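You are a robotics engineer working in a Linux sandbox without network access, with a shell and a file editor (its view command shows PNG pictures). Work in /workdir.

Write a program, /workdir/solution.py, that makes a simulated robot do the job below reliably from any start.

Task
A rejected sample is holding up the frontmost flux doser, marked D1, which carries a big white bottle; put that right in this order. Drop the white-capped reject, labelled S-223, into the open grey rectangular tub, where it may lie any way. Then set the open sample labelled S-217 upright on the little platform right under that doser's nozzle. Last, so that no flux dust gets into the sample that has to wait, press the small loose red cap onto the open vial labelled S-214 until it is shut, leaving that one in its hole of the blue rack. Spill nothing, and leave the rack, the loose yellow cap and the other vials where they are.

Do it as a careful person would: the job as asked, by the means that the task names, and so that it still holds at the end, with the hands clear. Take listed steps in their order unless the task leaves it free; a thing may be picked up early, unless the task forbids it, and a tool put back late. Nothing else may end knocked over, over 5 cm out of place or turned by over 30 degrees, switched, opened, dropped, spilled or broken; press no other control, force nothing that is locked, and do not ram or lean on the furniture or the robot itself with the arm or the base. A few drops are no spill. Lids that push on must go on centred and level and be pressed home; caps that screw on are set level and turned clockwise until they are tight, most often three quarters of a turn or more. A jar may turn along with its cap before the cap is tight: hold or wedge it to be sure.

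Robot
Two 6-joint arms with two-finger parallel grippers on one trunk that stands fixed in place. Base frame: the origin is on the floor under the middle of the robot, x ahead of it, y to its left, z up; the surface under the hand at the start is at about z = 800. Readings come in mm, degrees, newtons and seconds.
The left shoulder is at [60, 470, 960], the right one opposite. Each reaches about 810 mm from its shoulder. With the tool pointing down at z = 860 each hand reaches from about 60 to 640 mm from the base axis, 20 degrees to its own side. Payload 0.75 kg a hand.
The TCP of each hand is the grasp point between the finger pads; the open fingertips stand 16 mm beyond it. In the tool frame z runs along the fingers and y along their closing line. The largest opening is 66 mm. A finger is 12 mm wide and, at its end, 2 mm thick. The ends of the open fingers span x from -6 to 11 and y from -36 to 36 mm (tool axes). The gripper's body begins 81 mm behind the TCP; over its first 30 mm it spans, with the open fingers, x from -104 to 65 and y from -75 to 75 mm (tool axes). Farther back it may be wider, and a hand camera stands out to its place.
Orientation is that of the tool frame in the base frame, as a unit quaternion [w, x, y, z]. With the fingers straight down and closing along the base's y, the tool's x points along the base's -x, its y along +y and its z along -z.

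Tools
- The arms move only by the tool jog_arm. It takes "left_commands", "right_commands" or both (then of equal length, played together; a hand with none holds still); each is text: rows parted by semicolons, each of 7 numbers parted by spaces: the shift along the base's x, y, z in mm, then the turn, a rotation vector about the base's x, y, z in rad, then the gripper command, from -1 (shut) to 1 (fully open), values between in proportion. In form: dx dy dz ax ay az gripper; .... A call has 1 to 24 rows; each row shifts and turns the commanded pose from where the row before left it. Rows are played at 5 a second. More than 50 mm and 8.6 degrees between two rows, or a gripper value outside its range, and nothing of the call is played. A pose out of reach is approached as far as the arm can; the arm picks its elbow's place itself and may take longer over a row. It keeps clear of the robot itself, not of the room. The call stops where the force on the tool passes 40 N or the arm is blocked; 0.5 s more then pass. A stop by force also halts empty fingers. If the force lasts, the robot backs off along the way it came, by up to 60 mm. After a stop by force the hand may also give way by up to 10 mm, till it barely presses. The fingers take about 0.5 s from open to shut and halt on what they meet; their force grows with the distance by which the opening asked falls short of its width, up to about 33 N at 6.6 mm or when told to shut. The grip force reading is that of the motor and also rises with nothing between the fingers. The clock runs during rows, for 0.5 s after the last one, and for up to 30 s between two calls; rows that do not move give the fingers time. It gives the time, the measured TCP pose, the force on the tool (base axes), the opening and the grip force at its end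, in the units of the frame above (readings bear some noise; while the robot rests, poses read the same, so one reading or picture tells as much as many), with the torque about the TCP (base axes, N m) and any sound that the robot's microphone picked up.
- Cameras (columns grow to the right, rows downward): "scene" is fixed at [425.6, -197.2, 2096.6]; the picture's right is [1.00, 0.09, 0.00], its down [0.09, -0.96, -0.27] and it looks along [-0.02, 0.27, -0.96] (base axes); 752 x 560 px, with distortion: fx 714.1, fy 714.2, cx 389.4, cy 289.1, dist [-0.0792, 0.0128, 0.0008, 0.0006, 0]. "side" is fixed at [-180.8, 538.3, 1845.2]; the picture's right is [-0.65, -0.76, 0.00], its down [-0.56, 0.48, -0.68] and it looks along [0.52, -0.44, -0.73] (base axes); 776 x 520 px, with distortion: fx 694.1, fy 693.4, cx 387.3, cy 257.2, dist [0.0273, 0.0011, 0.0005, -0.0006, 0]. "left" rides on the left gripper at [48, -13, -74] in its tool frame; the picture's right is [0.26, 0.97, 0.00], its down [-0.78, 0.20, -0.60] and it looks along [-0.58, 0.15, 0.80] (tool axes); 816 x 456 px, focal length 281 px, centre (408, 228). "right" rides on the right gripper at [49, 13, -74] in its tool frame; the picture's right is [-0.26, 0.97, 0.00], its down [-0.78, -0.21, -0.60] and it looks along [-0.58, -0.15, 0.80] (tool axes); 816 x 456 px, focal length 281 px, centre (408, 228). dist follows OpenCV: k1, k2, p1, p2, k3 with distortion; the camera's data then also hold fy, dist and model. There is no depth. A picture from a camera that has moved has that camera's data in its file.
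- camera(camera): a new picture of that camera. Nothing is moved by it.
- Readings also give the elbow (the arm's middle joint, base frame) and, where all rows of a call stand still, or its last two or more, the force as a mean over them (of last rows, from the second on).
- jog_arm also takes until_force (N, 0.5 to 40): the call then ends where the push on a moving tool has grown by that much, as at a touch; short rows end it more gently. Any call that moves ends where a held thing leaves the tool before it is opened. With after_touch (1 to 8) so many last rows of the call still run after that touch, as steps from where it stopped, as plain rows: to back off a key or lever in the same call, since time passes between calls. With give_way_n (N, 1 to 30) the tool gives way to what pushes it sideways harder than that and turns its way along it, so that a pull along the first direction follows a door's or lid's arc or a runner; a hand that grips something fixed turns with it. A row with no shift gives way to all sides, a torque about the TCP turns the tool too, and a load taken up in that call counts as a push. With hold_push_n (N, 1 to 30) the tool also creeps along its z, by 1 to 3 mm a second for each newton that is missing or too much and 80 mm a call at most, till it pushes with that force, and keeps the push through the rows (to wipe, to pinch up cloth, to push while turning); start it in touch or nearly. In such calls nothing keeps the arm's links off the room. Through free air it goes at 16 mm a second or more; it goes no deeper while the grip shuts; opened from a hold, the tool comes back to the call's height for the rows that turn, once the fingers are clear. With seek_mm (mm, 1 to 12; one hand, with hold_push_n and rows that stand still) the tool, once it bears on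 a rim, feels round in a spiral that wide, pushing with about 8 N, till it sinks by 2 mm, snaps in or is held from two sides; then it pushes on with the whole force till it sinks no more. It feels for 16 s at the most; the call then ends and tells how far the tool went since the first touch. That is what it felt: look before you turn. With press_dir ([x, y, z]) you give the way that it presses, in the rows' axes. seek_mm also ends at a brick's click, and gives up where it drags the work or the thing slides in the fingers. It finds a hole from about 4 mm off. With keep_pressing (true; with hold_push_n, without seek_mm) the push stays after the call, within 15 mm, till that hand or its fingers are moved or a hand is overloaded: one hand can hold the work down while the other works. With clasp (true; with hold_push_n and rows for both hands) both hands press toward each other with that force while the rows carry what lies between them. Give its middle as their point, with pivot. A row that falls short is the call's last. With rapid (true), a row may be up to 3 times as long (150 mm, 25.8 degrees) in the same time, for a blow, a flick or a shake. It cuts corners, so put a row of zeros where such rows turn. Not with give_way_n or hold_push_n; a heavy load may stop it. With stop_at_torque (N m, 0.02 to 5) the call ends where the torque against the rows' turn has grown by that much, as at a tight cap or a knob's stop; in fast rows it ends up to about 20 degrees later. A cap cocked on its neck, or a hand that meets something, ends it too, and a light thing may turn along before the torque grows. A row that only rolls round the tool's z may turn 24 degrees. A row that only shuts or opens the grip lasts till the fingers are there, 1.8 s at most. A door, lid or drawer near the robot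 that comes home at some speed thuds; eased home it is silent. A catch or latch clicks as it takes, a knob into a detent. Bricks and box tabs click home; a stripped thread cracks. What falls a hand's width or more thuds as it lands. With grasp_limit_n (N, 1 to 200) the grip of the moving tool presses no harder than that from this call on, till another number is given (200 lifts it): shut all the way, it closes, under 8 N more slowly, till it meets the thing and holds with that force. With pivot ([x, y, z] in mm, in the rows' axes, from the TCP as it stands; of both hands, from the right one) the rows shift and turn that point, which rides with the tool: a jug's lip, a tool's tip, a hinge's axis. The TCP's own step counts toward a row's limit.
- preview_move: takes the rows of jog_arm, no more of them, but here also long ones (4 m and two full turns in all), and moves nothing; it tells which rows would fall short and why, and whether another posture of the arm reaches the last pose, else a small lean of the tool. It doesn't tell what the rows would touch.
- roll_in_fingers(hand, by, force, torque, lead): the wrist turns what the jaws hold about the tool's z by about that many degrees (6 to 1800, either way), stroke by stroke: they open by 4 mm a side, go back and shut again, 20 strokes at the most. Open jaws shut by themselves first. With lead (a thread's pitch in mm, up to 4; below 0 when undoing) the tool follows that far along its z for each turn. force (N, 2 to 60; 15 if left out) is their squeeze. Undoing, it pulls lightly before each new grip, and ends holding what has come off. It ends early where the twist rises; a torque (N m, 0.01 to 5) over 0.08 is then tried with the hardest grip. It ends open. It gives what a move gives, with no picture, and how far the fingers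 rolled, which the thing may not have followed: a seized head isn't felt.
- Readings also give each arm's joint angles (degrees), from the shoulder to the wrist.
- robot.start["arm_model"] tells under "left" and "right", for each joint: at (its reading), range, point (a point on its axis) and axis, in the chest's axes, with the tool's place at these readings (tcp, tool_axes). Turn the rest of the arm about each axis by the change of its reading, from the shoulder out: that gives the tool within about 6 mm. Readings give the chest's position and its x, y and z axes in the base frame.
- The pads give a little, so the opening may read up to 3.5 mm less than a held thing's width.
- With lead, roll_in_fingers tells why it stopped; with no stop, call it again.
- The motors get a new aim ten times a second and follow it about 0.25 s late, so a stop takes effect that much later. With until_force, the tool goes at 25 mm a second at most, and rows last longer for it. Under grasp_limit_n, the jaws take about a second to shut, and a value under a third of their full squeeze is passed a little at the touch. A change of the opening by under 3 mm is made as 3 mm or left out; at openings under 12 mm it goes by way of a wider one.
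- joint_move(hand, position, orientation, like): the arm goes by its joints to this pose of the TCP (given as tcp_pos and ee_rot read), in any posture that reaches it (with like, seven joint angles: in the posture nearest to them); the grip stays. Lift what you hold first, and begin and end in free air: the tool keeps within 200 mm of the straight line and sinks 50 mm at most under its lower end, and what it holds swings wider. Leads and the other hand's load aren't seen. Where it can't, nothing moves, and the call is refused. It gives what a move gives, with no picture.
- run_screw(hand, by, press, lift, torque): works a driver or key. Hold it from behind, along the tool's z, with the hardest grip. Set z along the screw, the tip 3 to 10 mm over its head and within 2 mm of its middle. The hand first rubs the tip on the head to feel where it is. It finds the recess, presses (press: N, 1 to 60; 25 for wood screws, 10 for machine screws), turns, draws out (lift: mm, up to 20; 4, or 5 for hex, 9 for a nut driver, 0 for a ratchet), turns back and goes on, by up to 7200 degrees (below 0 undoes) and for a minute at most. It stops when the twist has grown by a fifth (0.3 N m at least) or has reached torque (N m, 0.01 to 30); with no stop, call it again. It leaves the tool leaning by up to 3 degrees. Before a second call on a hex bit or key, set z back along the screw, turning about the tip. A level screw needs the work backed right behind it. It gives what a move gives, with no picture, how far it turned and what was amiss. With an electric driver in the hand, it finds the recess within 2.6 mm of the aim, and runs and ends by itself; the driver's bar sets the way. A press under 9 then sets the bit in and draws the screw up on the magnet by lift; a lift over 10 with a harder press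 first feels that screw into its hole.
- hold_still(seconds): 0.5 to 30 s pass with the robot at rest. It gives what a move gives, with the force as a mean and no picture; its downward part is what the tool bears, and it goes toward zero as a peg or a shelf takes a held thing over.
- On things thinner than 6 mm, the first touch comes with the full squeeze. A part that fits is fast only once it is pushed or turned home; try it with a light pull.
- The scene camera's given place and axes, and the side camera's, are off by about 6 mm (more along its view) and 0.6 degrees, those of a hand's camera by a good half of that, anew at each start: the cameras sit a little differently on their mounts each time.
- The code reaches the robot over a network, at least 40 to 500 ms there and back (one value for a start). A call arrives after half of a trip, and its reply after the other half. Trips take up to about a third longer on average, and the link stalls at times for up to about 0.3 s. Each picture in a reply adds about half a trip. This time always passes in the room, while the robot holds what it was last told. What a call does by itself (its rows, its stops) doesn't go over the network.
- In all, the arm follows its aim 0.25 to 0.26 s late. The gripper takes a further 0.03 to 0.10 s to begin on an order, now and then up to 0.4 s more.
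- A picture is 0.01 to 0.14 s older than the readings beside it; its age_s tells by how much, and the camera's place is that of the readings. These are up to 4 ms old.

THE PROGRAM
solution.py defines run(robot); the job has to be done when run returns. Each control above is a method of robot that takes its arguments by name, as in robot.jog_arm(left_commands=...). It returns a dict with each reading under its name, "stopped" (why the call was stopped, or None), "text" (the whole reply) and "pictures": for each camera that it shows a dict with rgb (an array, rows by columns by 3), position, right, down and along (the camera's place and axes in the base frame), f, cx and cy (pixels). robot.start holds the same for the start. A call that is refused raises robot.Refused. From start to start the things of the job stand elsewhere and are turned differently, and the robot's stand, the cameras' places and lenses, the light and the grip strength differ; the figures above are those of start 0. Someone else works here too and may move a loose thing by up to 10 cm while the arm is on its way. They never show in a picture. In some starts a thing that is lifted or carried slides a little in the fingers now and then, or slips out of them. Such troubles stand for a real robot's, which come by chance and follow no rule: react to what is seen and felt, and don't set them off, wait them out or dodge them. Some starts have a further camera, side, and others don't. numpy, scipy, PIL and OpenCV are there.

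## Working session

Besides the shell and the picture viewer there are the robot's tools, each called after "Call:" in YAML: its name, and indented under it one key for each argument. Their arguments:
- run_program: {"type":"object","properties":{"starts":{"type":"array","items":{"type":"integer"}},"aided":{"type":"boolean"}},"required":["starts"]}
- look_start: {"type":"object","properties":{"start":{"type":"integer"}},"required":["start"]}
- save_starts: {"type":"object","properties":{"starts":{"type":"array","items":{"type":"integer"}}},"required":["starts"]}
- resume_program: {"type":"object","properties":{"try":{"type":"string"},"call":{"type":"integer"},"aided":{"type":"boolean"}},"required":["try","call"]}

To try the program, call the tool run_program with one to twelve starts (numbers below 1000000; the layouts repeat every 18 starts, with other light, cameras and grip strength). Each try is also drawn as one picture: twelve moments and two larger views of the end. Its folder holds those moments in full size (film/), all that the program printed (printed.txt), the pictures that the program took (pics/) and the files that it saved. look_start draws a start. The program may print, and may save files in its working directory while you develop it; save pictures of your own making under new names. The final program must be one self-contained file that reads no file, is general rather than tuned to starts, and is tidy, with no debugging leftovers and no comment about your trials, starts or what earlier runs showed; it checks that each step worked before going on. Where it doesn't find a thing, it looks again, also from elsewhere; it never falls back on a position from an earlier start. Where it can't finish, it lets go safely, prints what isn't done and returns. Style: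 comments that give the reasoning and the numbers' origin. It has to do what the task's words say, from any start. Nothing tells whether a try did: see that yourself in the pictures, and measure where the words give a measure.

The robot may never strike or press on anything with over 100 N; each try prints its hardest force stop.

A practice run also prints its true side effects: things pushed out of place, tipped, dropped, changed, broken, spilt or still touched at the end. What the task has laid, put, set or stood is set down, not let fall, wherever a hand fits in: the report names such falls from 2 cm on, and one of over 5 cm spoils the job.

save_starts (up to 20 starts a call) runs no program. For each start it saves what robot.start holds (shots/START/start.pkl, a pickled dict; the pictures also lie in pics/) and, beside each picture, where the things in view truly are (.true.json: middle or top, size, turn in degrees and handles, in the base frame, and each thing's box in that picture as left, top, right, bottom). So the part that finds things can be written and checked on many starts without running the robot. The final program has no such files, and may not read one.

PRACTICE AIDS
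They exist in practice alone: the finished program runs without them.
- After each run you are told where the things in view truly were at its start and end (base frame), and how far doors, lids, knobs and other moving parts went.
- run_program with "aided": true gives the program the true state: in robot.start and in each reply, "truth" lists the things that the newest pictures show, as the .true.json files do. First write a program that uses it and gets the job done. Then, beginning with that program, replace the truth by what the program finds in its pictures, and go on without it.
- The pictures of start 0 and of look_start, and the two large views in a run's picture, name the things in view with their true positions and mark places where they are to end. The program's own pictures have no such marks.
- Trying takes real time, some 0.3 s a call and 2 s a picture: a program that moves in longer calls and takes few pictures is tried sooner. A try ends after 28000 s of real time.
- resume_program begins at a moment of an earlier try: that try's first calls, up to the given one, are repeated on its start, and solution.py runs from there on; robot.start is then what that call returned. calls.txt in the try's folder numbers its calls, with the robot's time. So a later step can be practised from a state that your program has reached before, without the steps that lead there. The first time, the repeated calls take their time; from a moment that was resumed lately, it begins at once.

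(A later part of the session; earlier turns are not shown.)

Call:
run_program:
  starts: [18667,22669,19334,26004,18000,20001,27338,28005,20668,21335,22002,23336]
  aided: true

```text
start 18667: the program ran to its end; ended at 232 s after 107 calls; force stops 0; side effects: none; picture: runs/019_start18667/film.png
truly, at the start (base frame, mm): rejected sample vial middle [706.0, 420.0, 1026.0], turned -90.0 degrees; reject tub middle [363.0, 189.0, 856.0], turned -55.0 degrees; sample vial middle [464.0, 293.0, 831.0], turned 20.0 degrees; first doser stand top [706.0, 420.0, 995.0], turned -90.0 degrees; sample vial middle [562.0, -72.0, 835.0], turned -90.0 degrees; front clamp shoe middle [471.0, 553.0, 1273.0], slid to -0.0 (shut 0.0, open 4.0); front mixer clamp middle [471.0, 534.0, 1268.0], turned to 0.0 degrees (shut 0.0, open 155.0); front mixer cup middle [481.0, 533.0, 1206.0], turned to 0.0 degrees (shut 0.0, open 360.0); jar lid middle [576.0, -375.0, 859.0], turned -90.0 degrees; limestone jar middle [576.0, -375.0, 831.0], turned -90.0 degrees; jar lid middle [576.0, -290.0, 859.0], turned -90.0 degrees; vial cap middle [350.0, -200.0, 804.0], turned -90.0 degrees
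truly, at the end (base frame, mm): rejected sample vial middle [360.0, 197.0, 835.0], turned -119.0 degrees; reject tub middle [363.0, 189.0, 856.0], turned -55.0 degrees; sample vial middle [707.0, 422.0, 1026.0], turned 53.0 degrees; first doser stand top [706.0, 420.0, 995.0], turned -90.0 degrees; sample vial middle [562.0, -71.0, 835.0], turned -90.0 degrees; front mixer cup middle [481.0, 533.0, 1206.0], turned to 0.0 degrees (shut 0.0, open 360.0); front mixer clamp middle [471.0, 534.0, 1268.0], turned to 0.0 degrees (shut 0.0, open 155.0); front clamp shoe middle [471.0, 553.0, 1273.0], slid to -0.0 (shut 0.0, open 4.0); reset switch middle [521.0, 378.0, 860.0], turned to 60.0 degrees (shut 0.0, open 60.0)
truly, parts that move: front clamp shoe slides from 0 (shut) to 4 (open) mm: -0 at the start, -0 to -0 on the way, -0 at the end; front mixer clamp turns from 0 (shut) to 155 (open) degrees: 0 at the start, 0 to 0 on the way, 0 at the end; front mixer cup turns from 0 (shut) to 360 (open) degrees: 0 at the start, 0 to 0 on the way, 0 at the end; reset switch turns from 0 (shut) to 60 (open) degrees: 60 at the start, 60 to 60 on the way, 60 at the end; main switch turns from 0 (shut) to 90 (open) degrees: 90 at the start, 90 to 90 on the way, 90 at the end; extraction switch turns from 0 (shut) to 60 (open) degrees: 60 at the start, 60 to 60 on the way, 60 at the end; doser dial turns from 0 (shut) to 135 (open) degrees: 0 at the start, 0 to 0 on the way, 0 at the end; grams dial turns from 0 (shut) to 100 (open) degrees: 0 at the start, 0 to 0 on the way, 0 at the end
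Done.

start 22669: the program ran to its end; ended at 800 s after 317 calls; force stops 0; side effects: none; picture: runs/019_start22669/film.png
truly, at the start (base frame, mm): rejected sample vial middle [706.0, 220.0, 1026.0], turned -90.0 degrees; reject tub middle [308.0, 85.0, 856.0], turned 179.0 degrees; sample vial middle [426.0, 106.0, 831.0], turned 147.0 degrees; first doser stand top [706.0, 220.0, 995.0], turned -90.0 degrees; sample vial middle [463.0, -272.0, 835.0], turned -90.0 degrees; front mixer cup middle [482.0, 333.0, 1206.0], turned to 0.0 degrees (shut 0.0, open 360.0); front clamp shoe middle [471.0, 353.0, 1273.0], slid to -0.0 (shut 0.0, open 4.0); front mixer clamp middle [471.0, 334.0, 1268.0], turned to 0.0 degrees (shut 0.0, open 155.0); vial cap middle [350.0, -170.0, 804.0], turned -90.0 degrees
truly, at the end (base frame, mm): rejected sample vial middle [308.0, 91.0, 835.0], turned -138.0 degrees; reject tub middle [308.0, 85.0, 856.0], turned 179.0 degrees; sample vial middle [705.0, 221.0, 1026.0], turned 122.0 degrees; first doser stand top [706.0, 220.0, 995.0], turned -90.0 degrees; sample vial middle [486.0, -252.0, 835.0], turned -100.0 degrees; front clamp shoe middle [471.0, 353.0, 1273.0], slid to -0.0 (shut 0.0, open 4.0); front mixer cup middle [482.0, 333.0, 1206.0], turned to 0.0 degrees (shut 0.0, open 360.0); front mixer clamp middle [471.0, 334.0, 1268.0], turned to 0.0 degrees (shut 0.0, open 155.0); jar lid middle [477.0, -490.0, 859.0], turned -90.0 degrees; jar lid middle [477.0, -575.0, 859.0], turned -90.0 degrees; vial cap middle [350.0, -400.0, 804.0], turned -90.0 degrees; iron ore jar middle [477.0, -490.0, 831.0], turned -90.0 degrees; limestone jar middle [477.0, -575.0, 831.0], turned -90.0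 degrees; vial cap middle [470.0, -335.0, 865.0], turned -99.0 degrees; dosed sample vial middle [470.0, -335.0, 835.0], turned -99.0 degrees
truly, parts that move: front mixer cup turns from 0 (shut) to 360 (open) degrees: 0 at the start, 0 to 0 on the way, 0 at the end; front clamp shoe slides from 0 (shut) to 4 (open) mm: -0 at the start, -0 to -0 on the way, -0 at the end; front mixer clamp turns from 0 (shut) to 155 (open) degrees: 0 at the start, 0 to 0 on the way, 0 at the end; reset switch turns from 0 (shut) to 60 (open) degrees: 60 at the start, 60 to 60 on the way, 60 at the end; extraction switch turns from 0 (shut) to 60 (open) degrees: 60 at the start, 60 to 60 on the way, 60 at the end; main switch turns from 0 (shut) to 90 (open) degrees: 90 at the start, 90 to 90 on the way, 90 at the end; doser dial turns from 0 (shut) to 135 (open) degrees: 0 at the start, 0 to 0 on the way, 0 at the end; grams dial turns from 0 (shut) to 100 (open) degrees: 0 at the start, 0 to 0 on the way, 0 at the end
Stopped: the cap does not snap on. Not done: shut S-214 with the red cap.

start 19334: the program ran to its end; ended at 171 s after 84 calls; force stops 0; side effects: none; picture: runs/019_start19334/film.png
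truly, at the start (base frame, mm): rejected sample vial middle [756.0, 470.0, 1026.0], turned -90.0 degrees; reject tub middle [424.0, 351.0, 856.0], turned 29.0 degrees; sample vial middle [428.0, 266.0, 831.0], turned -106.0 degrees; first doser stand top [756.0, 470.0, 995.0], turned -90.0 degrees; sample vial middle [470.0, -22.0, 835.0], turned -90.0 degrees; front mixer clamp middle [521.0, 584.0, 1268.0], turned to 0.0 degrees (shut 0.0, open 155.0); jar lid middle [484.0, -325.0, 859.0], turned -90.0 degrees; front mixer cup middle [531.0, 583.0, 1206.0], turned to 0.0 degrees (shut 0.0, open 360.0); sponge middle [499.0, -500.0, 816.0]; limestone jar middle [484.0, -325.0, 831.0], turned -90.0 degrees; jar lid middle [484.0, -240.0, 859.0], turned -90.0 degrees; sample spoon middle [519.0, -415.0, 807.0], turned 0.0 degrees; iron ore jar middle [484.0, -240.0, 831.0], turned -90.0 degrees
truly, at the end (base frame, mm): rejected sample vial middle [414.0, 340.0, 835.0], turned -67.0 degrees; reject tub middle [424.0, 351.0, 856.0], turned 29.0 degrees; sample vial middle [755.0, 472.0, 1026.0], turned -175.0 degrees; first doser stand top [756.0, 470.0, 995.0], turned -90.0 degrees; sample vial middle [471.0, -22.0, 835.0], turned -90.0 degrees; front mixer cup middle [531.0, 583.0, 1206.0], turned to 0.0 degrees (shut 0.0, open 360.0); front mixer clamp middle [521.0, 584.0, 1268.0], turned to 0.0 degrees (shut 0.0, open 155.0); vial cap middle [414.0, 340.0, 865.0], turned -67.0 degrees; jar lid middle [484.0, -325.0, 859.0], turned -90.0 degrees; sponge middle [499.0, -500.0, 816.0]
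truly, parts that move: front mixer clamp turns from 0 (shut) to 155 (open) degrees: 0 at the start, 0 to 0 on the way, 0 at the end; front mixer cup turns from 0 (shut) to 360 (open) degrees: 0 at the start, 0 to 0 on the way, 0 at the end; main switch turns from 0 (shut) to 90 (open) degrees: 90 at the start, 90 to 90 on the way, 90 at the end; reset switch turns from 0 (shut) to 60 (open) degrees: 60 at the start, 60 to 60 on the way, 60 at the end; extraction switch turns from 0 (shut) to 60 (open) degrees: 60 at the start, 60 to 60 on the way, 60 at the end; doser dial turns from 0 (shut) to 135 (open) degrees: 0 at the start, 0 to 0 on the way, 0 at the end; grams dial turns from 0 (shut) to 100 (open) degrees: 0 at the start, 0 to 0 on the way, 0 at the end; dose button slides from 0 (shut) to 4 (open) mm: -0 at the start, -0 to -0 on the way, -0 at the end
Done.

start 26004: the program ran to its end; ended at 135 s after 53 calls; force stops 0; side effects: none; picture: runs/019_start26004/film.png
truly, at the start (base frame, mm): rejected sample vial middle [706.0, 320.0, 1026.0], turned -90.0 degrees; reject tub middle [235.0, 190.0, 856.0], turned -91.0 degrees; sample vial middle [350.0, 179.0, 831.0], turned -144.0 degrees; first doser stand top [706.0, 320.0, 995.0], turned -90.0 degrees; sample vial middle [419.0, -172.0, 835.0], turned -90.0 degrees; front mixer cup middle [481.0, 433.0, 1206.0], turned to 0.0 degrees (shut 0.0, open 360.0); front mixer clamp middle [471.0, 434.0, 1268.0], turned to 0.0 degrees (shut 0.0, open 155.0); front clamp shoe middle [471.0, 453.0, 1273.0], slid to -0.0 (shut 0.0, open 4.0); jar lid middle [433.0, -475.0, 859.0], turned -90.0 degrees; jar lid middle [433.0, -390.0, 859.0], turned -90.0 degrees; limestone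 jar middle [433.0, -475.0, 831.0], turned -90.0 degrees; iron ore jar middle [433.0, -390.0, 831.0], turned -90.0 degrees; vial cap middle [419.0, -256.0, 865.0], turned -90.0 degrees; vial cap middle [350.0, -300.0, 804.0], turned -90.0 degrees; dosed sample vial middle [419.0, -256.0, 835.0], turned -90.0 degrees; sample spoon middle [468.0, -565.0, 807.0], turned 0.0 degrees
truly, at the end (base frame, mm): rejected sample vial middle [239.0, 210.0, 835.0], turned -107.0 degrees; reject tub middle [235.0, 190.0, 856.0], turned -91.0 degrees; sample vial middle [350.0, 179.0, 831.0], turned -144.0 degrees; first doser stand top [706.0, 320.0, 995.0], turned -90.0 degrees; sample vial middle [419.0, -172.0, 835.0], turned -90.0 degrees; front clamp shoe middle [471.0, 453.0, 1273.0], slid to -0.0 (shut 0.0, open 4.0); front mixer cup middle [481.0, 433.0, 1206.0], turned to 0.0 degrees (shut 0.0, open 360.0); front mixer clamp middle [471.0, 434.0, 1268.0], turned to 0.0 degrees (shut 0.0, open 155.0); jar lid middle [433.0, -475.0, 859.0], turned -90.0 degrees; jar lid middle [433.0, -390.0, 859.0], turned -90.0 degrees; limestone jar middle [433.0, -475.0, 831.0], turned -90.0 degrees; iron ore jar middle [433.0, -390.0, 831.0], turned -90.0 degrees; sponge middle [448.0, -650.0, 816.0]; vial cap middle [350.0, -300.0, 804.0], turned -90.0 degrees; vial cap middle [419.0, -256.0, 865.0], turned -90.0 degrees; sample spoon middle [468.0, -565.0, 807.0], turned 0.0 degrees
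truly, parts that move: front mixer cup turns from 0 (shut) to 360 (open) degrees: 0 at the start, 0 to 0 on the way, 0 at the end; front mixer clamp turns from 0 (shut) to 155 (open) degrees: 0 at the start, 0 to 0 on the way, 0 at the end; front clamp shoe slides from 0 (shut) to 4 (open) mm: -0 at the start, -0 to -0 on the way, -0 at the end; main switch turns from 0 (shut) to 90 (open) degrees: 90 at the start, 90 to 90 on the way, 90 at the end; reset switch turns from 0 (shut) to 60 (open) degrees: 60 at the start, 60 to 60 on the way, 60 at the end; extraction switch turns from 0 (shut) to 60 (open) degrees: 60 at the start, 60 to 60 on the way, 60 at the end; doser dial turns from 0 (shut) to 135 (open) degrees: 0 at the start, 0 to 0 on the way, 0 at the end; grams dial turns from 0 (shut) to 100 (open) degrees: 0 at the start, 0 to 0 on the way, 0 at the end
Stopped: S-217 is not where it was. Not done: set S-217 under D1's nozzle; shut S-214 with the red cap.

start 18000: the program ran to its end; ended at 264 s after 102 calls; force stops 0; side effects: none; picture: runs/019_start18000/film.png
truly, at the start (base frame, mm): rejected sample vial middle [706.0, 320.0, 1026.0], turned -90.0 degrees; reject tub middle [361.0, 139.0, 856.0], turned 121.0 degrees; sample vial middle [330.0, 223.0, 831.0], turned -90.0 degrees; first doser stand top [706.0, 320.0, 995.0], turned -90.0 degrees; sample vial middle [501.0, -139.0, 835.0], turned -90.0 degrees; front clamp shoe middle [471.0, 453.0, 1273.0], slid to -0.0 (shut 0.0, open 4.0); front mixer clamp middle [471.0, 434.0, 1268.0], turned to 0.0 degrees (shut 0.0, open 155.0); front mixer cup middle [481.0, 433.0, 1206.0], turned to 0.0 degrees (shut 0.0, open 360.0); jar lid middle [515.0, -442.0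, 859.0], turned -90.0 degrees; jar lid middle [515.0, -357.0, 859.0], turned -90.0 degrees; vial cap middle [350.0, -300.0, 804.0], turned -90.0 degrees; limestone jar middle [515.0, -442.0, 831.0], turned -90.0 degrees; iron ore jar middle [515.0, -357.0, 831.0], turned -90.0 degrees; vial cap middle [501.0, -223.0, 865.0], turned -90.0 degrees; sponge middle [530.0, -617.0, 816.0]
truly, at the end (base frame, mm): rejected sample vial middle [357.0, 146.0, 835.0], turned -133.0 degrees; reject tub middle [361.0, 139.0, 856.0], turned 121.0 degrees; sample vial middle [706.0, 322.0, 1026.0], turned 4.0 degrees; first doser stand top [706.0, 320.0, 995.0], turned -90.0 degrees; sample vial middle [502.0, -139.0, 835.0], turned -90.0 degrees; front mixer cup middle [481.0, 433.0, 1206.0], turned to 0.0 degrees (shut 0.0, open 360.0); front clamp shoe middle [471.0, 453.0, 1273.0], slid to -0.0 (shut 0.0, open 4.0); front mixer clamp middle [471.0, 434.0, 1268.0], turned to 0.0 degrees (shut 0.0, open 155.0); jar lid middle [515.0, -442.0, 859.0], turned -90.0 degrees; vial cap middle [350.0, -300.0, 804.0], turned -90.0 degrees; jar lid middle [515.0, -357.0, 859.0], turned -90.0 degrees; limestone jar middle [515.0, -442.0, 831.0], turned -90.0 degrees
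truly, parts that move: front clamp shoe slides from 0 (shut) to 4 (open) mm: -0 at the start, -0 to -0 on the way, -0 at the end; front mixer clamp turns from 0 (shut) to 155 (open) degrees: 0 at the start, 0 to 0 on the way, 0 at the end; front mixer cup turns from 0 (shut) to 360 (open) degrees: 0 at the start, 0 to 0 on the way, 0 at the end; reset switch turns from 0 (shut) to 60 (open) degrees: 60 at the start, 60 to 60 on the way, 60 at the end; main switch turns from 0 (shut) to 90 (open) degrees: 90 at the start, 90 to 90 on the way, 90 at the end; extraction switch turns from 0 (shut) to 60 (open) degrees: 60 at the start, 60 to 60 on the way, 60 at the end; doser dial turns from 0 (shut) to 135 (open) degrees: 0 at the start, 0 to 0 on the way, 0 at the end; grams dial turns from 0 (shut) to 100 (open) degrees: 0 at the start, 0 to 0 on the way, 0 at the end
Done.

start 20001: the program ran to its end; ended at 253 s after 99 calls; force stops 0; side effects: none; picture: runs/019_start20001/film.png
truly, at the start (base frame, mm): rejected sample vial middle [706.0, 220.0, 1026.0], turned -90.0 degrees; reject tub middle [350.0, -71.0, 856.0], turned -57.0 degrees; sample vial middle [401.0, 72.0, 831.0], turned -36.0 degrees; first doser stand top [706.0, 220.0, 995.0], turned -90.0 degrees; sample vial middle [546.0, -272.0, 835.0], turned -90.0 degrees; front mixer cup middle [481.0, 333.0, 1206.0], turned to 0.0 degrees (shut 0.0, open 360.0); front clamp shoe middle [471.0, 353.0, 1273.0], slid to -0.0 (shut 0.0, open 4.0); front mixer clamp middle [471.0, 334.0, 1268.0], turned to 0.0 degrees (shut 0.0, open 155.0); vial cap middle [350.0, -170.0, 804.0], turned -90.0 degrees; rear mixer button middle [529.0, -174.0, 856.0], slid to -0.0 (shut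 0.0, open 4.0); front mixer button middle [529.0, -126.0, 856.0], slid to -0.0 (shut 0.0, open 4.0); dose button middle [529.0, -78.0, 856.0], slid to -0.0 (shut 0.0, open 4.0)
truly, at the end (base frame, mm): rejected sample vial middle [347.0, -66.0, 835.0], turned 158.0 degrees; reject tub middle [350.0, -71.0, 856.0], turned -57.0 degrees; sample vial middle [707.0, 222.0, 1026.0], turned 58.0 degrees; first doser stand top [706.0, 220.0, 995.0], turned -90.0 degrees; sample vial middle [545.0, -271.0, 835.0], turned -90.0 degrees; front clamp shoe middle [471.0, 353.0, 1273.0], slid to -0.0 (shut 0.0, open 4.0); front mixer cup middle [481.0, 333.0, 1206.0], turned to 0.0 degrees (shut 0.0, open 360.0); front mixer clamp middle [471.0, 334.0, 1268.0], turned to 0.0 degrees (shut 0.0, open 155.0); vial cap middle [350.0, -400.0, 804.0], turned -90.0 degrees; jar lid middle [560.0, -490.0, 859.0], turned -90.0 degrees; jar lid middle [560.0, -575.0, 859.0], turned -90.0 degrees
truly, parts that move: front mixer cup turns from 0 (shut) to 360 (open) degrees: 0 at the start, 0 to 0 on the way, 0 at the end; front clamp shoe slides from 0 (shut) to 4 (open) mm: -0 at the start, -0 to -0 on the way, -0 at the end; front mixer clamp turns from 0 (shut) to 155 (open) degrees: 0 at the start, 0 to 0 on the way, 0 at the end; rear mixer button slides from 0 (shut) to 4 (open) mm: -0 at the start, -0 to -0 on the way, -0 at the end; front mixer button slides from 0 (shut) to 4 (open) mm: -0 at the start, -0 to -0 on the way, -0 at the end; dose button slides from 0 (shut) to 4 (open) mm: -0 at the start, -0 to -0 on the way, -0 at the end; main switch turns from 0 (shut) to 90 (open) degrees: 90 at the start, 90 to 90 on the way, 90 at the end; extraction switch turns from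 0 (shut) to 60 (open) degrees: 60 at the start, 60 to 60 on the way, 60 at the end
Done.

start 27338: the program ran to its end; ended at 363 s after 122 calls; force stops 0; side effects: none; picture: runs/019_start27338/film.png
truly, at the start (base frame, mm): rejected sample vial middle [706.0, 220.0, 1026.0], turned -90.0 degrees; reject tub middle [274.0, -103.0, 856.0], turned -4.0 degrees; sample vial middle [372.0, 17.0, 831.0], turned -88.0 degrees; first doser stand top [706.0, 220.0, 995.0], turned -90.0 degrees; sample vial middle [431.0, -272.0, 835.0], turned -90.0 degrees; front mixer cup middle [482.0, 333.0, 1206.0], turned to 0.0 degrees (shut 0.0, open 360.0); front mixer clamp middle [471.0, 334.0, 1268.0], turned to 0.0 degrees (shut 0.0, open 155.0); vial cap middle [431.0, -356.0, 865.0], turned -90.0 degrees; vial cap middle [350.0, -170.0, 804.0], turned -90.0 degrees; rear mixer button middle [529.0, -174.0, 856.0], slid to -0.0 (shut 0.0, open 4.0); blank vial middle [473.0, -272.0, 835.0], turned -90.0 degrees; front mixer button middle [529.0, -126.0, 856.0], slid to -0.0 (shut 0.0, open 4.0); dosed sample vial middle [431.0, -356.0, 835.0], turned -90.0 degrees; blank vial middle [473.0, -314.0, 835.0], turned -90.0 degrees; dose button middle [529.0, -78.0, 856.0], slid to -0.0 (shut 0.0, open 4.0); small vial rack middle [452.0, -335.0, 821.0], turned -90.0 degrees
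truly, at the end (base frame, mm): rejected sample vial middle [282.0, -106.0, 835.0], turned 151.0 degrees; reject tub middle [274.0, -103.0, 856.0], turned -4.0 degrees; sample vial middle [708.0, 222.0, 1026.0], turned 21.0 degrees; first doser stand top [706.0, 220.0, 995.0], turned -90.0 degrees; sample vial middle [416.0, -286.0, 835.0], turned -81.0 degrees; front mixer cup middle [482.0, 333.0, 1206.0], turned to 0.0 degrees (shut 0.0, open 360.0); front mixer clamp middle [471.0, 334.0, 1268.0], turned to 0.0 degrees (shut 0.0, open 155.0); jar lid middle [445.0, -490.0, 859.0], turned -90.0 degrees; jar lid middle [445.0, -575.0, 859.0], turned -90.0 degrees; vial cap middle [425.0, -368.0, 865.0], turned -85.0 degrees; vial cap middle [350.0, -400.0, 804.0], turned -90.0 degrees; iron ore jar middle [445.0, -490.0, 831.0], turned -90.0 degrees; limestone jar middle [445.0, -575.0, 831.0], turned -90.0 degrees; dosed sample vial middle [425.0, -368.0, 835.0], turned -85.0 degrees; small vial rack middle [445.0, -346.0, 821.0], turned -85.0 degrees; vial cap middle [429.0, -272.0, 860.0], turned -114.0 degrees
truly, parts that move: front mixer cup turns from 0 (shut) to 360 (open) degrees: 0 at the start, 0 to 0 on the way, 0 at the end; front mixer clamp turns from 0 (shut) to 155 (open) degrees: 0 at the start, 0 to 0 on the way, 0 at the end; rear mixer button slides from 0 (shut) to 4 (open) mm: -0 at the start, -0 to -0 on the way, -0 at the end; front mixer button slides from 0 (shut) to 4 (open) mm: -0 at the start, -0 to -0 on the way, -0 at the end; dose button slides from 0 (shut) to 4 (open) mm: -0 at the start, -0 to -0 on the way, -0 at the end; reset switch turns from 0 (shut) to 60 (open) degrees: 60 at the start, 60 to 60 on the way, 60 at the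 end; main switch turns from 0 (shut) to 90 (open) degrees: 90 at the start, 90 to 90 on the way, 90 at the end; extraction switch turns from 0 (shut) to 60 (open) degrees: 60 at the start, 60 to 60 on the way, 60 at the end
Stopped: cannot find S-214. Not done: shut S-214 with the red cap.

start 28005: the program ran to its end; ended at 217 s after 94 calls; force stops 0; side effects: none; picture: runs/019_start28005/film.png
truly, at the start (base frame, mm): rejected sample vial middle [706.0, 320.0, 1026.0], turned -90.0 degrees; reject tub middle [360.0, 1.0, 856.0], turned -179.0 degrees; sample vial middle [287.0, 85.0, 831.0], turned 75.0 degrees; first doser stand top [706.0, 320.0, 995.0], turned -90.0 degrees; sample vial middle [555.0, -172.0, 835.0], turned -90.0 degrees; front mixer cup middle [481.0, 433.0, 1206.0], turned to 0.0 degrees (shut 0.0, open 360.0); front mixer clamp middle [471.0, 434.0, 1268.0], turned to 0.0 degrees (shut 0.0, open 155.0); vial cap middle [350.0, -300.0, 804.0], turned -90.0 degrees; jar lid middle [569.0, -475.0, 859.0], turned -90.0 degrees; jar lid middle [569.0, -390.0, 859.0], turned -90.0 degrees; reset switch middle [521.0, 278.0, 860.0], turned to 60.0 degrees (shut 0.0, open 60.0); limestone jar middle [569.0, -475.0, 831.0], turned -90.0 degrees; iron ore jar middle [569.0, -390.0, 831.0], turned -90.0 degrees; vial cap middle [555.0, -256.0, 865.0], turned -90.0 degrees; vial cap middle [706.0, 320.0, 1056.0], turned -90.0 degrees
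truly, at the end (base frame, mm): rejected sample vial middle [361.0, 2.0, 835.0], turned 170.0 degrees; reject tub middle [360.0, 1.0, 856.0], turned -179.0 degrees; sample vial middle [706.0, 321.0, 1026.0], turned -158.0 degrees; first doser stand top [706.0, 320.0, 995.0], turned -90.0 degrees; sample vial middle [556.0, -172.0, 835.0], turned -90.0 degrees; front mixer cup middle [481.0, 433.0, 1206.0], turned to 0.0 degrees (shut 0.0, open 360.0); front mixer clamp middle [471.0, 434.0, 1268.0], turned to 0.0 degrees (shut 0.0, open 155.0); vial cap middle [350.0, -300.0, 804.0], turned -90.0 degrees; jar lid middle [569.0, -475.0, 859.0], turned -90.0 degrees
truly, parts that move: front mixer cup turns from 0 (shut) to 360 (open) degrees: 0 at the start, 0 to 0 on the way, 0 at the end; front mixer clamp turns from 0 (shut) to 155 (open) degrees: 0 at the start, 0 to 0 on the way, 0 at the end; reset switch turns from 0 (shut) to 60 (open) degrees: 60 at the start, 60 to 60 on the way, 60 at the end; main switch turns from 0 (shut) to 90 (open) degrees: 90 at the start, 90 to 90 on the way, 90 at the end; extraction switch turns from 0 (shut) to 60 (open) degrees: 60 at the start, 60 to 60 on the way, 60 at the end; doser dial turns from 0 (shut) to 135 (open) degrees: 0 at the start, 0 to 0 on the way, 0 at the end; grams dial turns from 0 (shut) to 100 (open) degrees: 0 at the start, 0 to 0 on the way, 0 at the end; dose button slides from 0 (shut) to 4 (open) mm: -0 at the start, -0 to -0 on the way, -0 at the end
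Done.

start 20668: the program ran to its end; ended at 142 s after 52 calls; force stops 0; side effects: none; picture: runs/019_start20668/film.png
truly, at the start (base frame, mm): rejected sample vial middle [706.0, 270.0, 1026.0], turned -90.0 degrees; reject tub middle [444.0, -81.0, 856.0], turned -91.0 degrees; sample vial middle [354.0, 138.0, 831.0], turned -134.0 degrees; first doser stand top [706.0, 270.0, 995.0], turned -90.0 degrees; sample vial middle [473.0, -222.0, 835.0], turned -90.0 degrees; front mixer cup middle [481.0, 383.0, 1206.0], turned to 0.0 degrees (shut 0.0, open 360.0); front mixer clamp middle [471.0, 384.0, 1268.0], turned to 0.0 degrees (shut 0.0, open 155.0); jar lid middle [487.0, -440.0, 859.0], turned -90.0 degrees; jar lid middle [487.0, -525.0, 859.0], turned -90.0 degrees; vial cap middle [350.0, -350.0, 804.0], turned -90.0 degrees; vial cap middle [473.0, -306.0, 865.0], turned -90.0 degrees; iron ore jar middle [487.0, -440.0, 831.0], turned -90.0 degrees; limestone jar middle [487.0, -525.0, 831.0], turned -90.0 degrees; dosed sample vial middle [473.0, -306.0, 835.0], turned -90.0 degrees; small vial rack middle [494.0, -285.0, 821.0], turned -90.0 degrees; reset switch middle [521.0, 228.0, 860.0], turned to 60.0 degrees (shut 0.0, open 60.0)
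truly, at the end (base frame, mm): rejected sample vial middle [447.0, -77.0, 835.0], turned 165.0 degrees; reject tub middle [444.0, -81.0, 856.0], turned -91.0 degrees; sample vial middle [706.0, 272.0, 1026.0], turned -16.0 degrees; first doser stand top [706.0, 270.0, 995.0], turned -90.0 degrees; sample vial middle [473.0, -222.0, 835.0], turned -90.0 degrees; front mixer cup middle [481.0, 383.0, 1206.0], turned to 0.0 degrees (shut 0.0, open 360.0); front mixer clamp middle [471.0, 384.0, 1268.0], turned to 0.0 degrees (shut 0.0, open 155.0); jar lid middle [487.0, -525.0, 859.0], turned -90.0 degrees; jar lid middle [487.0, -440.0, 859.0], turned -90.0 degrees; vial cap middle [350.0, -350.0, 804.0], turned -90.0 degrees; limestone jar middle [487.0, -525.0, 831.0], turned -90.0 degrees; iron ore jar middle [487.0, -440.0, 831.0], turned -90.0 degrees; vial cap middle [473.0, -306.0, 865.0], turned -90.0 degrees
truly, parts that move: front mixer cup turns from 0 (shut) to 360 (open) degrees: 0 at the start, 0 to 0 on the way, 0 at the end; front mixer clamp turns from 0 (shut) to 155 (open) degrees: 0 at the start, 0 to 0 on the way, 0 at the end; reset switch turns from 0 (shut) to 60 (open) degrees: 60 at the start, 60 to 60 on the way, 60 at the end; main switch turns from 0 (shut) to 90 (open) degrees: 90 at the start, 90 to 90 on the way, 90 at the end; extraction switch turns from 0 (shut) to 60 (open) degrees: 60 at the start, 60 to 60 on the way, 60 at the end; doser dial turns from 0 (shut) to 135 (open) degrees: 0 at the start, 0 to 0 on the way, 0 at the end; grams dial turns from 0 (shut) to 100 (open) degrees: 0 at the start, 0 to 0 on the way, 0 at the end; dose button slides from 0 (shut) to 4 (open) mm: -0 at the start, -0 to -0 on the way, -0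 at the end
Stopped: S-214 is out of reach. Not done: shut S-214 with the red cap.

start 21335: the program ran to its end; ended at 208 s after 101 calls; force stops 0; side effects: none; picture: runs/019_start21335/film.png
truly, at the start (base frame, mm): rejected sample vial middle [706.0, 320.0, 1026.0], turned -90.0 degrees; reject tub middle [391.0, 117.0, 856.0], turned 144.0 degrees; sample vial middle [311.0, 208.0, 831.0], turned -127.0 degrees; first doser stand top [706.0, 320.0, 995.0], turned -90.0 degrees; sample vial middle [413.0, -172.0, 835.0], turned -90.0 degrees; front mixer cup middle [481.0, 433.0, 1206.0], turned to 0.0 degrees (shut 0.0, open 360.0); front mixer clamp middle [471.0, 434.0, 1268.0], turned to 0.0 degrees (shut 0.0, open 155.0); front clamp shoe middle [471.0, 453.0, 1273.0], slid to -0.0 (shut 0.0, open 4.0); jar lid middle [427.0, -475.0, 859.0], turned -90.0 degrees; jar lid middle [427.0, -390.0, 859.0], turned -90.0 degrees; limestone jar middle [427.0, -475.0, 831.0], turned -90.0 degrees; iron ore jar middle [427.0, -390.0, 831.0], turned -90.0 degrees; vial cap middle [413.0, -256.0, 865.0], turned -90.0 degrees; vial cap middle [350.0, -300.0, 804.0], turned -90.0 degrees; dosed sample vial middle [413.0, -256.0, 835.0], turned -90.0 degrees; sample spoon middle [462.0, -565.0, 807.0], turned 0.0 degrees
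truly, at the end (base frame, mm): rejected sample vial middle [375.0, 114.0, 835.0], turned -123.0 degrees; reject tub middle [391.0, 117.0, 856.0], turned 144.0 degrees; sample vial middle [706.0, 321.0, 1026.0], turned -114.0 degrees; first doser stand top [706.0, 320.0, 995.0], turned -90.0 degrees; sample vial middle [414.0, -171.0, 835.0], turned -91.0 degrees; front mixer cup middle [481.0, 433.0, 1206.0], turned to 0.0 degrees (shut 0.0, open 360.0); front clamp shoe middle [471.0, 453.0, 1273.0], slid to -0.0 (shut 0.0, open 4.0); front mixer clamp middle [471.0, 434.0, 1268.0], turned to 0.0 degrees (shut 0.0, open 155.0); jar lid middle [427.0, -475.0, 859.0], turned -90.0 degrees; jar lid middle [427.0, -390.0, 859.0], turned -90.0 degrees; limestone jar middle [427.0, -475.0, 831.0], turned -90.0 degrees; iron ore jar middle [427.0, -390.0, 831.0], turned -90.0 degrees; sponge middle [442.0, -650.0, 816.0]; vial cap middle [350.0, -300.0, 804.0], turned -90.0 degrees; vial cap middle [413.0, -256.0, 865.0], turned -90.0 degrees; sample spoon middle [462.0, -565.0, 807.0], turned 0.0 degrees
truly, parts that move: front mixer cup turns from 0 (shut) to 360 (open) degrees: 0 at the start, 0 to 0 on the way, 0 at the end; front mixer clamp turns from 0 (shut) to 155 (open) degrees: 0 at the start, 0 to 0 on the way, 0 at the end; front clamp shoe slides from 0 (shut) to 4 (open) mm: -0 at the start, -0 to -0 on the way, -0 at the end; main switch turns from 0 (shut) to 90 (open) degrees: 90 at the start, 90 to 90 on the way, 90 at the end; reset switch turns from 0 (shut) to 60 (open) degrees: 60 at the start, 60 to 60 on the way, 60 at the end; extraction switch turns from 0 (shut) to 60 (open) degrees: 60 at the start, 60 to 60 on the way, 60 at the end; doser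 dial turns from 0 (shut) to 135 (open) degrees: 0 at the start, 0 to 0 on the way, 0 at the end; grams dial turns from 0 (shut) to 100 (open) degrees: 0 at the start, 0 to 0 on the way, 0 at the end
Done.

start 22002: the program ran to its end; ended at 203 s after 96 calls; force stops 0; side effects: none; picture: runs/019_start22002/film.png
truly, at the start (base frame, mm): rejected sample vial middle [706.0, 320.0, 1026.0], turned -90.0 degrees; reject tub middle [413.0, 68.0, 856.0], turned 31.0 degrees; sample vial middle [323.0, 181.0, 831.0], turned 127.0 degrees; first doser stand top [706.0, 320.0, 995.0], turned -90.0 degrees; sample vial middle [430.0, -172.0, 835.0], turned -90.0 degrees; front mixer clamp middle [471.0, 434.0, 1268.0], turned to 0.0 degrees (shut 0.0, open 155.0); front mixer cup middle [481.0, 433.0, 1206.0], turned to 0.0 degrees (shut 0.0, open 360.0); jar lid middle [444.0, -475.0, 859.0], turned -90.0 degrees; jar lid middle [444.0, -390.0, 859.0], turned -90.0 degrees; limestone jar middle [444.0, -475.0, 831.0], turned -90.0 degrees; iron ore jar middle [444.0, -390.0, 831.0], turned -90.0 degrees; vial cap middle [430.0, -256.0, 865.0], turned -90.0 degrees; vial cap middle [350.0, -300.0, 804.0], turned -90.0 degrees; dosed sample vial middle [430.0, -256.0, 835.0], turned -90.0 degrees; sample spoon middle [479.0, -565.0, 807.0], turned 0.0 degrees; sponge middle [459.0, -650.0, 816.0]
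truly, at the end (base frame, mm): rejected sample vial middle [413.0, 72.0, 835.0], turned 177.0 degrees; reject tub middle [413.0, 68.0, 856.0], turned 31.0 degrees; sample vial middle [707.0, 322.0, 1026.0], turned 147.0 degrees; first doser stand top [706.0, 320.0, 995.0], turned -90.0 degrees; sample vial middle [430.0, -171.0, 835.0], turned -90.0 degrees; front mixer cup middle [481.0, 433.0, 1206.0], turned to 0.0 degrees (shut 0.0, open 360.0); front mixer clamp middle [471.0, 434.0, 1268.0], turned to 0.0 degrees (shut 0.0, open 155.0); jar lid middle [444.0, -475.0, 859.0], turned -90.0 degrees; jar lid middle [444.0, -390.0, 859.0], turned -90.0 degrees; limestone jar middle [444.0, -475.0, 831.0], turned -90.0 degrees; iron ore jar middle [444.0, -390.0, 831.0], turned -90.0 degrees; vial cap middle [350.0, -300.0, 804.0], turned -90.0 degrees; sponge middle [459.0, -650.0, 816.0]; vial cap middle [430.0, -256.0, 865.0], turned -90.0 degrees; sample spoon middle [479.0, -565.0, 807.0], turned 0.0 degrees
truly, parts that move: front mixer clamp turns from 0 (shut) to 155 (open) degrees: 0 at the start, 0 to 0 on the way, 0 at the end; front mixer cup turns from 0 (shut) to 360 (open) degrees: 0 at the start, 0 to 0 on the way, 0 at the end; reset switch turns from 0 (shut) to 60 (open) degrees: 60 at the start, 60 to 60 on the way, 60 at the end; main switch turns from 0 (shut) to 90 (open) degrees: 90 at the start, 90 to 90 on the way, 90 at the end; extraction switch turns from 0 (shut) to 60 (open) degrees: 60 at the start, 60 to 60 on the way, 60 at the end; doser dial turns from 0 (shut) to 135 (open) degrees: 0 at the start, 0 to 0 on the way, 0 at the end; grams dial turns from 0 (shut) to 100 (open) degrees: 0 at the start, 0 to 0 on the way, 0 at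 the end; dose button slides from 0 (shut) to 4 (open) mm: -0 at the start, -0 to -0 on the way, -0 at the end
Done.

start 23336: the program ran to its end; ended at 61 s after 26 calls; force stops 0; side effects: none; picture: runs/019_start23336/film.png
truly, at the start (base frame, mm): rejected sample vial middle [706.0, 320.0, 1026.0], turned -90.0 degrees; reject tub middle [267.0, 64.0, 856.0], turned 127.0 degrees; sample vial middle [430.0, 193.0, 831.0], turned -99.0 degrees; first doser stand top [706.0, 320.0, 995.0], turned -90.0 degrees; sample vial middle [471.0, -172.0, 835.0], turned -90.0 degrees; front mixer cup middle [481.0, 433.0, 1206.0], turned to 0.0 degrees (shut 0.0, open 360.0); front mixer clamp middle [471.0, 434.0, 1268.0], turned to 0.0 degrees (shut 0.0, open 155.0); jar lid middle [485.0, -475.0, 859.0], turned -90.0 degrees; jar lid middle [485.0, -390.0, 859.0], turned -90.0 degrees; limestone jar middle [485.0, -475.0, 831.0], turned -90.0 degrees; iron ore jar middle [485.0, -390.0, 831.0], turned -90.0 degrees; vial cap middle [350.0, -300.0, 804.0], turned -90.0 degrees; vial cap middle [471.0, -256.0, 865.0], turned -90.0 degrees; reset switch middle [521.0, 278.0, 860.0], turned to 60.0 degrees (shut 0.0, open 60.0); dosed sample vial middle [471.0, -256.0, 835.0], turned -90.0 degrees; sponge middle [500.0, -650.0, 816.0]
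truly, at the end (base frame, mm): rejected sample vial middle [257.0, 69.0, 835.0], turned -132.0 degrees; reject tub middle [267.0, 64.0, 856.0], turned 127.0 degrees; sample vial middle [430.0, 193.0, 831.0], turned -99.0 degrees; first doser stand top [706.0, 320.0, 995.0], turned -90.0 degrees; sample vial middle [471.0, -172.0, 835.0], turned -90.0 degrees; front mixer cup middle [481.0, 433.0, 1206.0], turned to 0.0 degrees (shut 0.0, open 360.0); front mixer clamp middle [471.0, 434.0, 1268.0], turned to 0.0 degrees (shut 0.0, open 155.0); jar lid middle [485.0, -475.0, 859.0], turned -90.0 degrees; jar lid middle [485.0, -390.0, 859.0], turned -90.0 degrees; limestone jar middle [485.0, -475.0, 831.0], turned -90.0 degrees; vial cap middle [350.0, -300.0, 804.0], turned -90.0 degrees; iron ore jar middle [485.0, -390.0, 831.0], turned -90.0 degrees
truly, parts that move: front mixer cup turns from 0 (shut) to 360 (open) degrees: 0 at the start, 0 to 0 on the way, 0 at the end; front mixer clamp turns from 0 (shut) to 155 (open) degrees: 0 at the start, 0 to 0 on the way, 0 at the end; reset switch turns from 0 (shut) to 60 (open) degrees: 60 at the start, 60 to 60 on the way, 60 at the end; main switch turns from 0 (shut) to 90 (open) degrees: 90 at the start, 90 to 90 on the way, 90 at the end; extraction switch turns from 0 (shut) to 60 (open) degrees: 60 at the start, 60 to 60 on the way, 60 at the end; doser dial turns from 0 (shut) to 135 (open) degrees: 0 at the start, 0 to 0 on the way, 0 at the end; grams dial turns from 0 (shut) to 100 (open) degrees: 0 at the start, 0 to 0 on the way, 0 at the end; dose button slides from 0 (shut) to 4 (open) mm: -0 at the start, -0 to -0 on the way, -0 at the end
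Stopped: the left arm finds no free way. Not done: set S-217 under D1's nozzle; shut S-214 with the red cap.
```

```bash
cd /workdir; for s in 26004 23336 20668; do echo == $s; grep -v -E "turn|picture|fing|fix |follow|trim" runs/019_start$s/notes.txt | tail -9 | cut -c1-200; done; echo == 27338;  awk '/cap plan/{n++} n>=1' runs/019_start27338/notes.txt | grep -v -E "turn|picture|fing|fix |trim" | cut -c1-200 | head -60
```

```text
== 26004
102 AGAIN S-217 is not where it was 55.40 66.00
108 survey: missing [] tub [238.7 188.  912. ] 87.00 sample [352.6 177.5 862. ] cap [352.8 -69.6 807.8] waiting [ 419.7 -171.4  866. ]
108 side plan 26.63 [ 353.3  181.4  848.  -100.    25. ]
116   sight S-217 1.00 [ 17.1  -3.9 -26.5]
116 AGAIN S-217 is not where it was 55.40 66.00
122 survey: missing [] tub [238.7 188.  912. ] 87.00 sample [352.6 177.  862. ] cap [352.7 -69.6 807.8] waiting [ 419.7 -171.3  866. ]
122 side plan 26.20 [ 353.3  180.9  848.  -100.    25. ]
130   sight S-217 1.00 [ 16.8  -3.  -25.9]
130 AGAIN S-217 is not where it was 55.40 66.00
== 23336
 31   lifted 0.79 26.94 [31.2 -0.5 23.1] ('rejected sample vial', [706.0, 319.0, 1051.0], 1)
 35 tub plan 68.00 [ 225.2   -9.6 1007.   -32.7   90. ]
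 40   sight the tub 0.85 [-1.4  7.7 -0.1]
 47   low 0.56 [3.6 1.8 2.6] ('rejected sample vial', [267.0, 62.0, 931.0], 14) ('reject tub', [267.0, 64.0, 856.0], 0)
 49   truth moved rejected sample vial [267.0, 62.0, 931.0] [259.0, 69.0, 836.0] 4
 57 survey: missing ['S-214'] tub [272.  62. 912.] 128.00 sample [ 475.  -170.6  862. ] cap [356.2 -70.  807.8] waiting None
 57 side plan 12.02 [ 472.2 -167.8  848.   -45.    25. ]
 57 aside options [(-64, array([-55.,  90.])), (-64, array([-55.,  75.])), (-64, array([-55.,  60.])), (-64, array([-55.,  45.]))]
 57 aside -64.00 [ 475.  -170.6  848.   -55.    90. ] to [ 390.1  119.9  848.  -100.    90. ]
== 20668
111   miss [-2.6 -1.1 19.4] ('sample vial', [703.0, 269.0, 1045.0], 1)
117   sight D1 0.73 [ 0.7 -0.2 -0.6]
117   gauge 0.88 top [ 0.2  0.1 -0. ] foot [ 0.2 -0.3 -0.1] lean 0.09 foot z 995.21
117   miss [0.1 1.8 0.2] ('sample vial', [706.0, 272.0, 1026.0], 0)
124   sight D1 0.85 [-1.3 -1.6  0.8]
124   seated 0.81 [  -2.8    0.5 1056.6]
138 survey: missing ['S-214'] tub [441.9 -82.6 912. ] 88.50 sample [ 470.8 -223.8  862. ] cap [ 348.9 -121.1  807.8] waiting None
138 survey: missing [] tub [441.9 -82.6 912. ] 88.50 sample [ 470.8 -223.8  862. ] cap [ 348.9 -121.1  807.8] waiting [ 470.4 -226.4  866. ]
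138 rack plan 3.40 [ 468.5 -228.3  877.4   44.5   65. ]
== 27338
176 cap plan 16.24 [ 343.6 -168.4  818.4   90.    65. ]
184     follow right [ 343.6 -168.4  886.4   90.    65. ] err [-4.  -2.3 -1.4] F [-10.8  -9.1  -0.5] gap 56.20
184   sight the red cap 0.98 [-2.  -0.3  0.3]
187     follow right [ 343.6 -168.4  838.4   90.    65. ] err [-5.9  2.4  0.5] F [1.5 1.4 6.5] gap 56.20
187   sight the red cap 1.00 [-1.3  0.2 -0.2]
191     follow right [ 343.6 -168.4  823.4   90.    65. ] err [-3.   0.9  0.4] F [1.7 1.5 5.6] gap 56.20
201     follow right [ 343.6 -168.4  814.4   90.    65. ] err [-1.  -0.9  4.3] F [ 3.3 -2.8 20.3] gap 56.60
202   sight the red cap 0.99 [-0.6  0.2 -0.4]
202   cap in hand [ 2.3  0.  13.7] F [ 0.5  1.2 -9.2]
210     follow right [ 343.6 -168.4  838.4   90.    65. ] err [1.2 1.  6.7] F [ -0.3  -0.8 -10.8] gap 35.50
210 rack plan 57.22 [ 422.3 -269.7  877.4   45.1   64.8]
214     follow right [ 421.5 -270.5  932.2   45.1   64.8] err [0.9 1.7 1.7] F [-13.3  -4.9  -2.2] gap 35.50
214   sight S-214 0.97 [ 2.3 -0.5  0.6]
218     follow right [ 421.5 -270.5  912.2   45.1   64.8] err [-1.3  0.2 -0.5] F [2.3 1.2 6.2] gap 35.50
218   sight S-214 0.68 [-0.4  0.1  1. ]
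218   cap gauge 0.81 [ 1.5 -0.4  1.4] [ 0.2 -0.2  0. ] ('vial cap', [429.0, -274.0, 894.0], 0)
221     follow right [ 421.6 -269.9  892.2   45.1   64.8] err [-1.7  1.8  0.6] F [ 0.1 -0.5  7.5] gap 35.50
253  settled ('vial cap', [431.0, -273.0, 879.0], 1) ('sample vial', [431.0, -272.0, 835.0], 0)
256     follow right [ 421.6 -269.9  884.2   45.1   64.8] err [0.2 2.3 3. ] F [2.3 0.5 8. ] gap 35.50
256  down ('vial cap', [430.0, -271.0, 870.0], 0) ('sample vial', [431.0, -272.0, 835.0], 0)
262     follow right [ 421.6 -269.9  913.2   45.1   64.8] err [2.4 3.5 8. ] F [ -0.6   1.5 -10.9] gap 44.50
262   cap lies 0.50 [ 7.6  8.7 -8.3] ('vial cap', [431.0, -268.0, 868.0], 15)
269     follow right [ 432.3 -258.6  884.3   45.1   64.8] err [0.2 2.6 5.4] F [-10.2  -6.8   4.3] gap 0.00
306     follow right [ 432.3 -258.6  876.3   45.1   64.8] err [ 2.   8.  10.8] F [ 0.4  1.5 10.3] gap 0.00
307     press 10 F [1.8 2.  6.3] drift [-2.4  2.3 -0.4] False ('vial cap', [433.0, -262.0, 871.0], 46)
308   truth moved small vial rack [452.0, -333.0, 821.0] [451.0, -336.0, 821.0] 0
308     press 14 F [-1.3  2.1  6.8] drift [-4.   2.1 -4.1] False ('vial cap', [431.0, -265.0, 871.0], 49)
310   truth moved small vial rack [451.0, -336.0, 821.0] [449.0, -344.0, 821.0] 0
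310     press 18 F [ 1.1 -0.2  6.2] drift [ -3.7  -4.3 -10.4] False ('vial cap', [426.0, -272.0, 871.0], 51)
311     press 22 F [-0.3 -2.3  7. ] drift [ -4.   -4.2 -13.3] False ('vial cap', [426.0, -272.0, 869.0], 52)
313     press 26 F [ 0.  -1.6  7.4] drift [ -3.9  -3.5 -15. ] False ('vial cap', [426.0, -271.0, 868.0], 52)
314     press 30 F [-7.2 -4.   5.1] drift [ -4.2  -1.9 -17.5] False ('vial cap', [426.0, -271.0, 865.0], 52)
315     press 34 F [-5.1 -3.1  6.7] drift [ -4.7  -2.1 -20.6] False ('vial cap', [426.0, -271.0, 862.0], 53)
317     press 38 F [-5.3 -2.5  7.7] drift [ -4.2  -1.8 -21.7] False ('vial cap', [427.0, -271.0, 861.0], 53)
318     press 42 F [-4.  -2.1  9.9] drift [ -2.9  -1.3 -23.3] False ('vial cap', [427.0, -271.0, 861.0], 54)
320     press 46 F [-5.1 -3.9 11.2] drift [ -1.8  -2.  -24.7] False ('vial cap', [428.0, -272.0, 861.0], 55)
321     press 50 F [-6.9 -2.2 11.2] drift [ -1.4  -1.1 -26. ] False ('vial cap', [428.0, -272.0, 861.0], 55)
322     press 54 F [-7.8 -4.2 13.9] drift [ -1.4  -1.  -26.1] False ('vial cap', [428.0, -272.0, 861.0], 55)
327     follow right [ 424.7 -267.3  912.6   45.1   64.8] err [0.5 1.5 3. ] F [ 2.3  2.2 -9. ] gap 0.00
329   cap lies 0.23 [0.6 9.5 3.4] ('vial cap', [429.0, -272.0, 860.0], 57)
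329 AGAIN the cap is not on S-214 50.30 50.30
332     follow right [ 421.5 -270.5  932.2   45.1   64.8] err [-1.1  1.4  0.3] F [  1.5   0.8 -10.7] gap 50.30
337     follow right [ 230. -520. 1150.    0.   90.] err [ 6.  -5.4  4.8] F [ -5.5   4.1 -12.1] gap 50.30
337 survey: missing ['S-217'] tub [266.9 -99.1 912. ] 178.00 sample [ 342.3 -377.   862. ] cap [ 427.3 -282.2  807.8] waiting [ 409.6 -282.3  866. ]
337 rack plan 53.45 [ 407.7 -284.2  877.4   45.1   65. ]
344     follow right [ 407.7 -284.2  967.4   45.1   65. ] err [-5.4  0.   1.1] F [-7.4 -3.6  2.4] gap 50.30
344   sight the rack 0.83 [ 1.8 -0.8 -0.5]
344 cap plan -17.85 [ 426.  -279.9  818.4  -60.    65. ]
354     follow right [ 426.  -279.9  886.4  -60.    65. ] err [-3.9  3.5 -0.8] F [-9.  -8.5 -0.1] gap 56.20
354   sight the red cap 0.42 [ 9.8 -6.2  9.7]
354 AGAIN the red cap is not where it was 50.30 56.20
360     follow right [ 230. -520. 1150.    0.   90.] err [ 3.9 -3.2  5.3] F [ -4.9   3.2 -11.2] gap 56.20
360 survey: missing ['S-214'] tub [266.9 -99.1 912. ] 178.00 sample [ 342.3 -377.   862. ] cap [ 427.4 -282.1  807.8] waiting [ 409.6 -282.3  866. ]
360 survey: missing ['S-214'] tub [266.9 -99.1 912. ] 178.00 sample [ 342.3 -377.   862. ] cap [ 427.4 -282.1  807.8] waiting [ 409.6 -282.3  866. ]
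```

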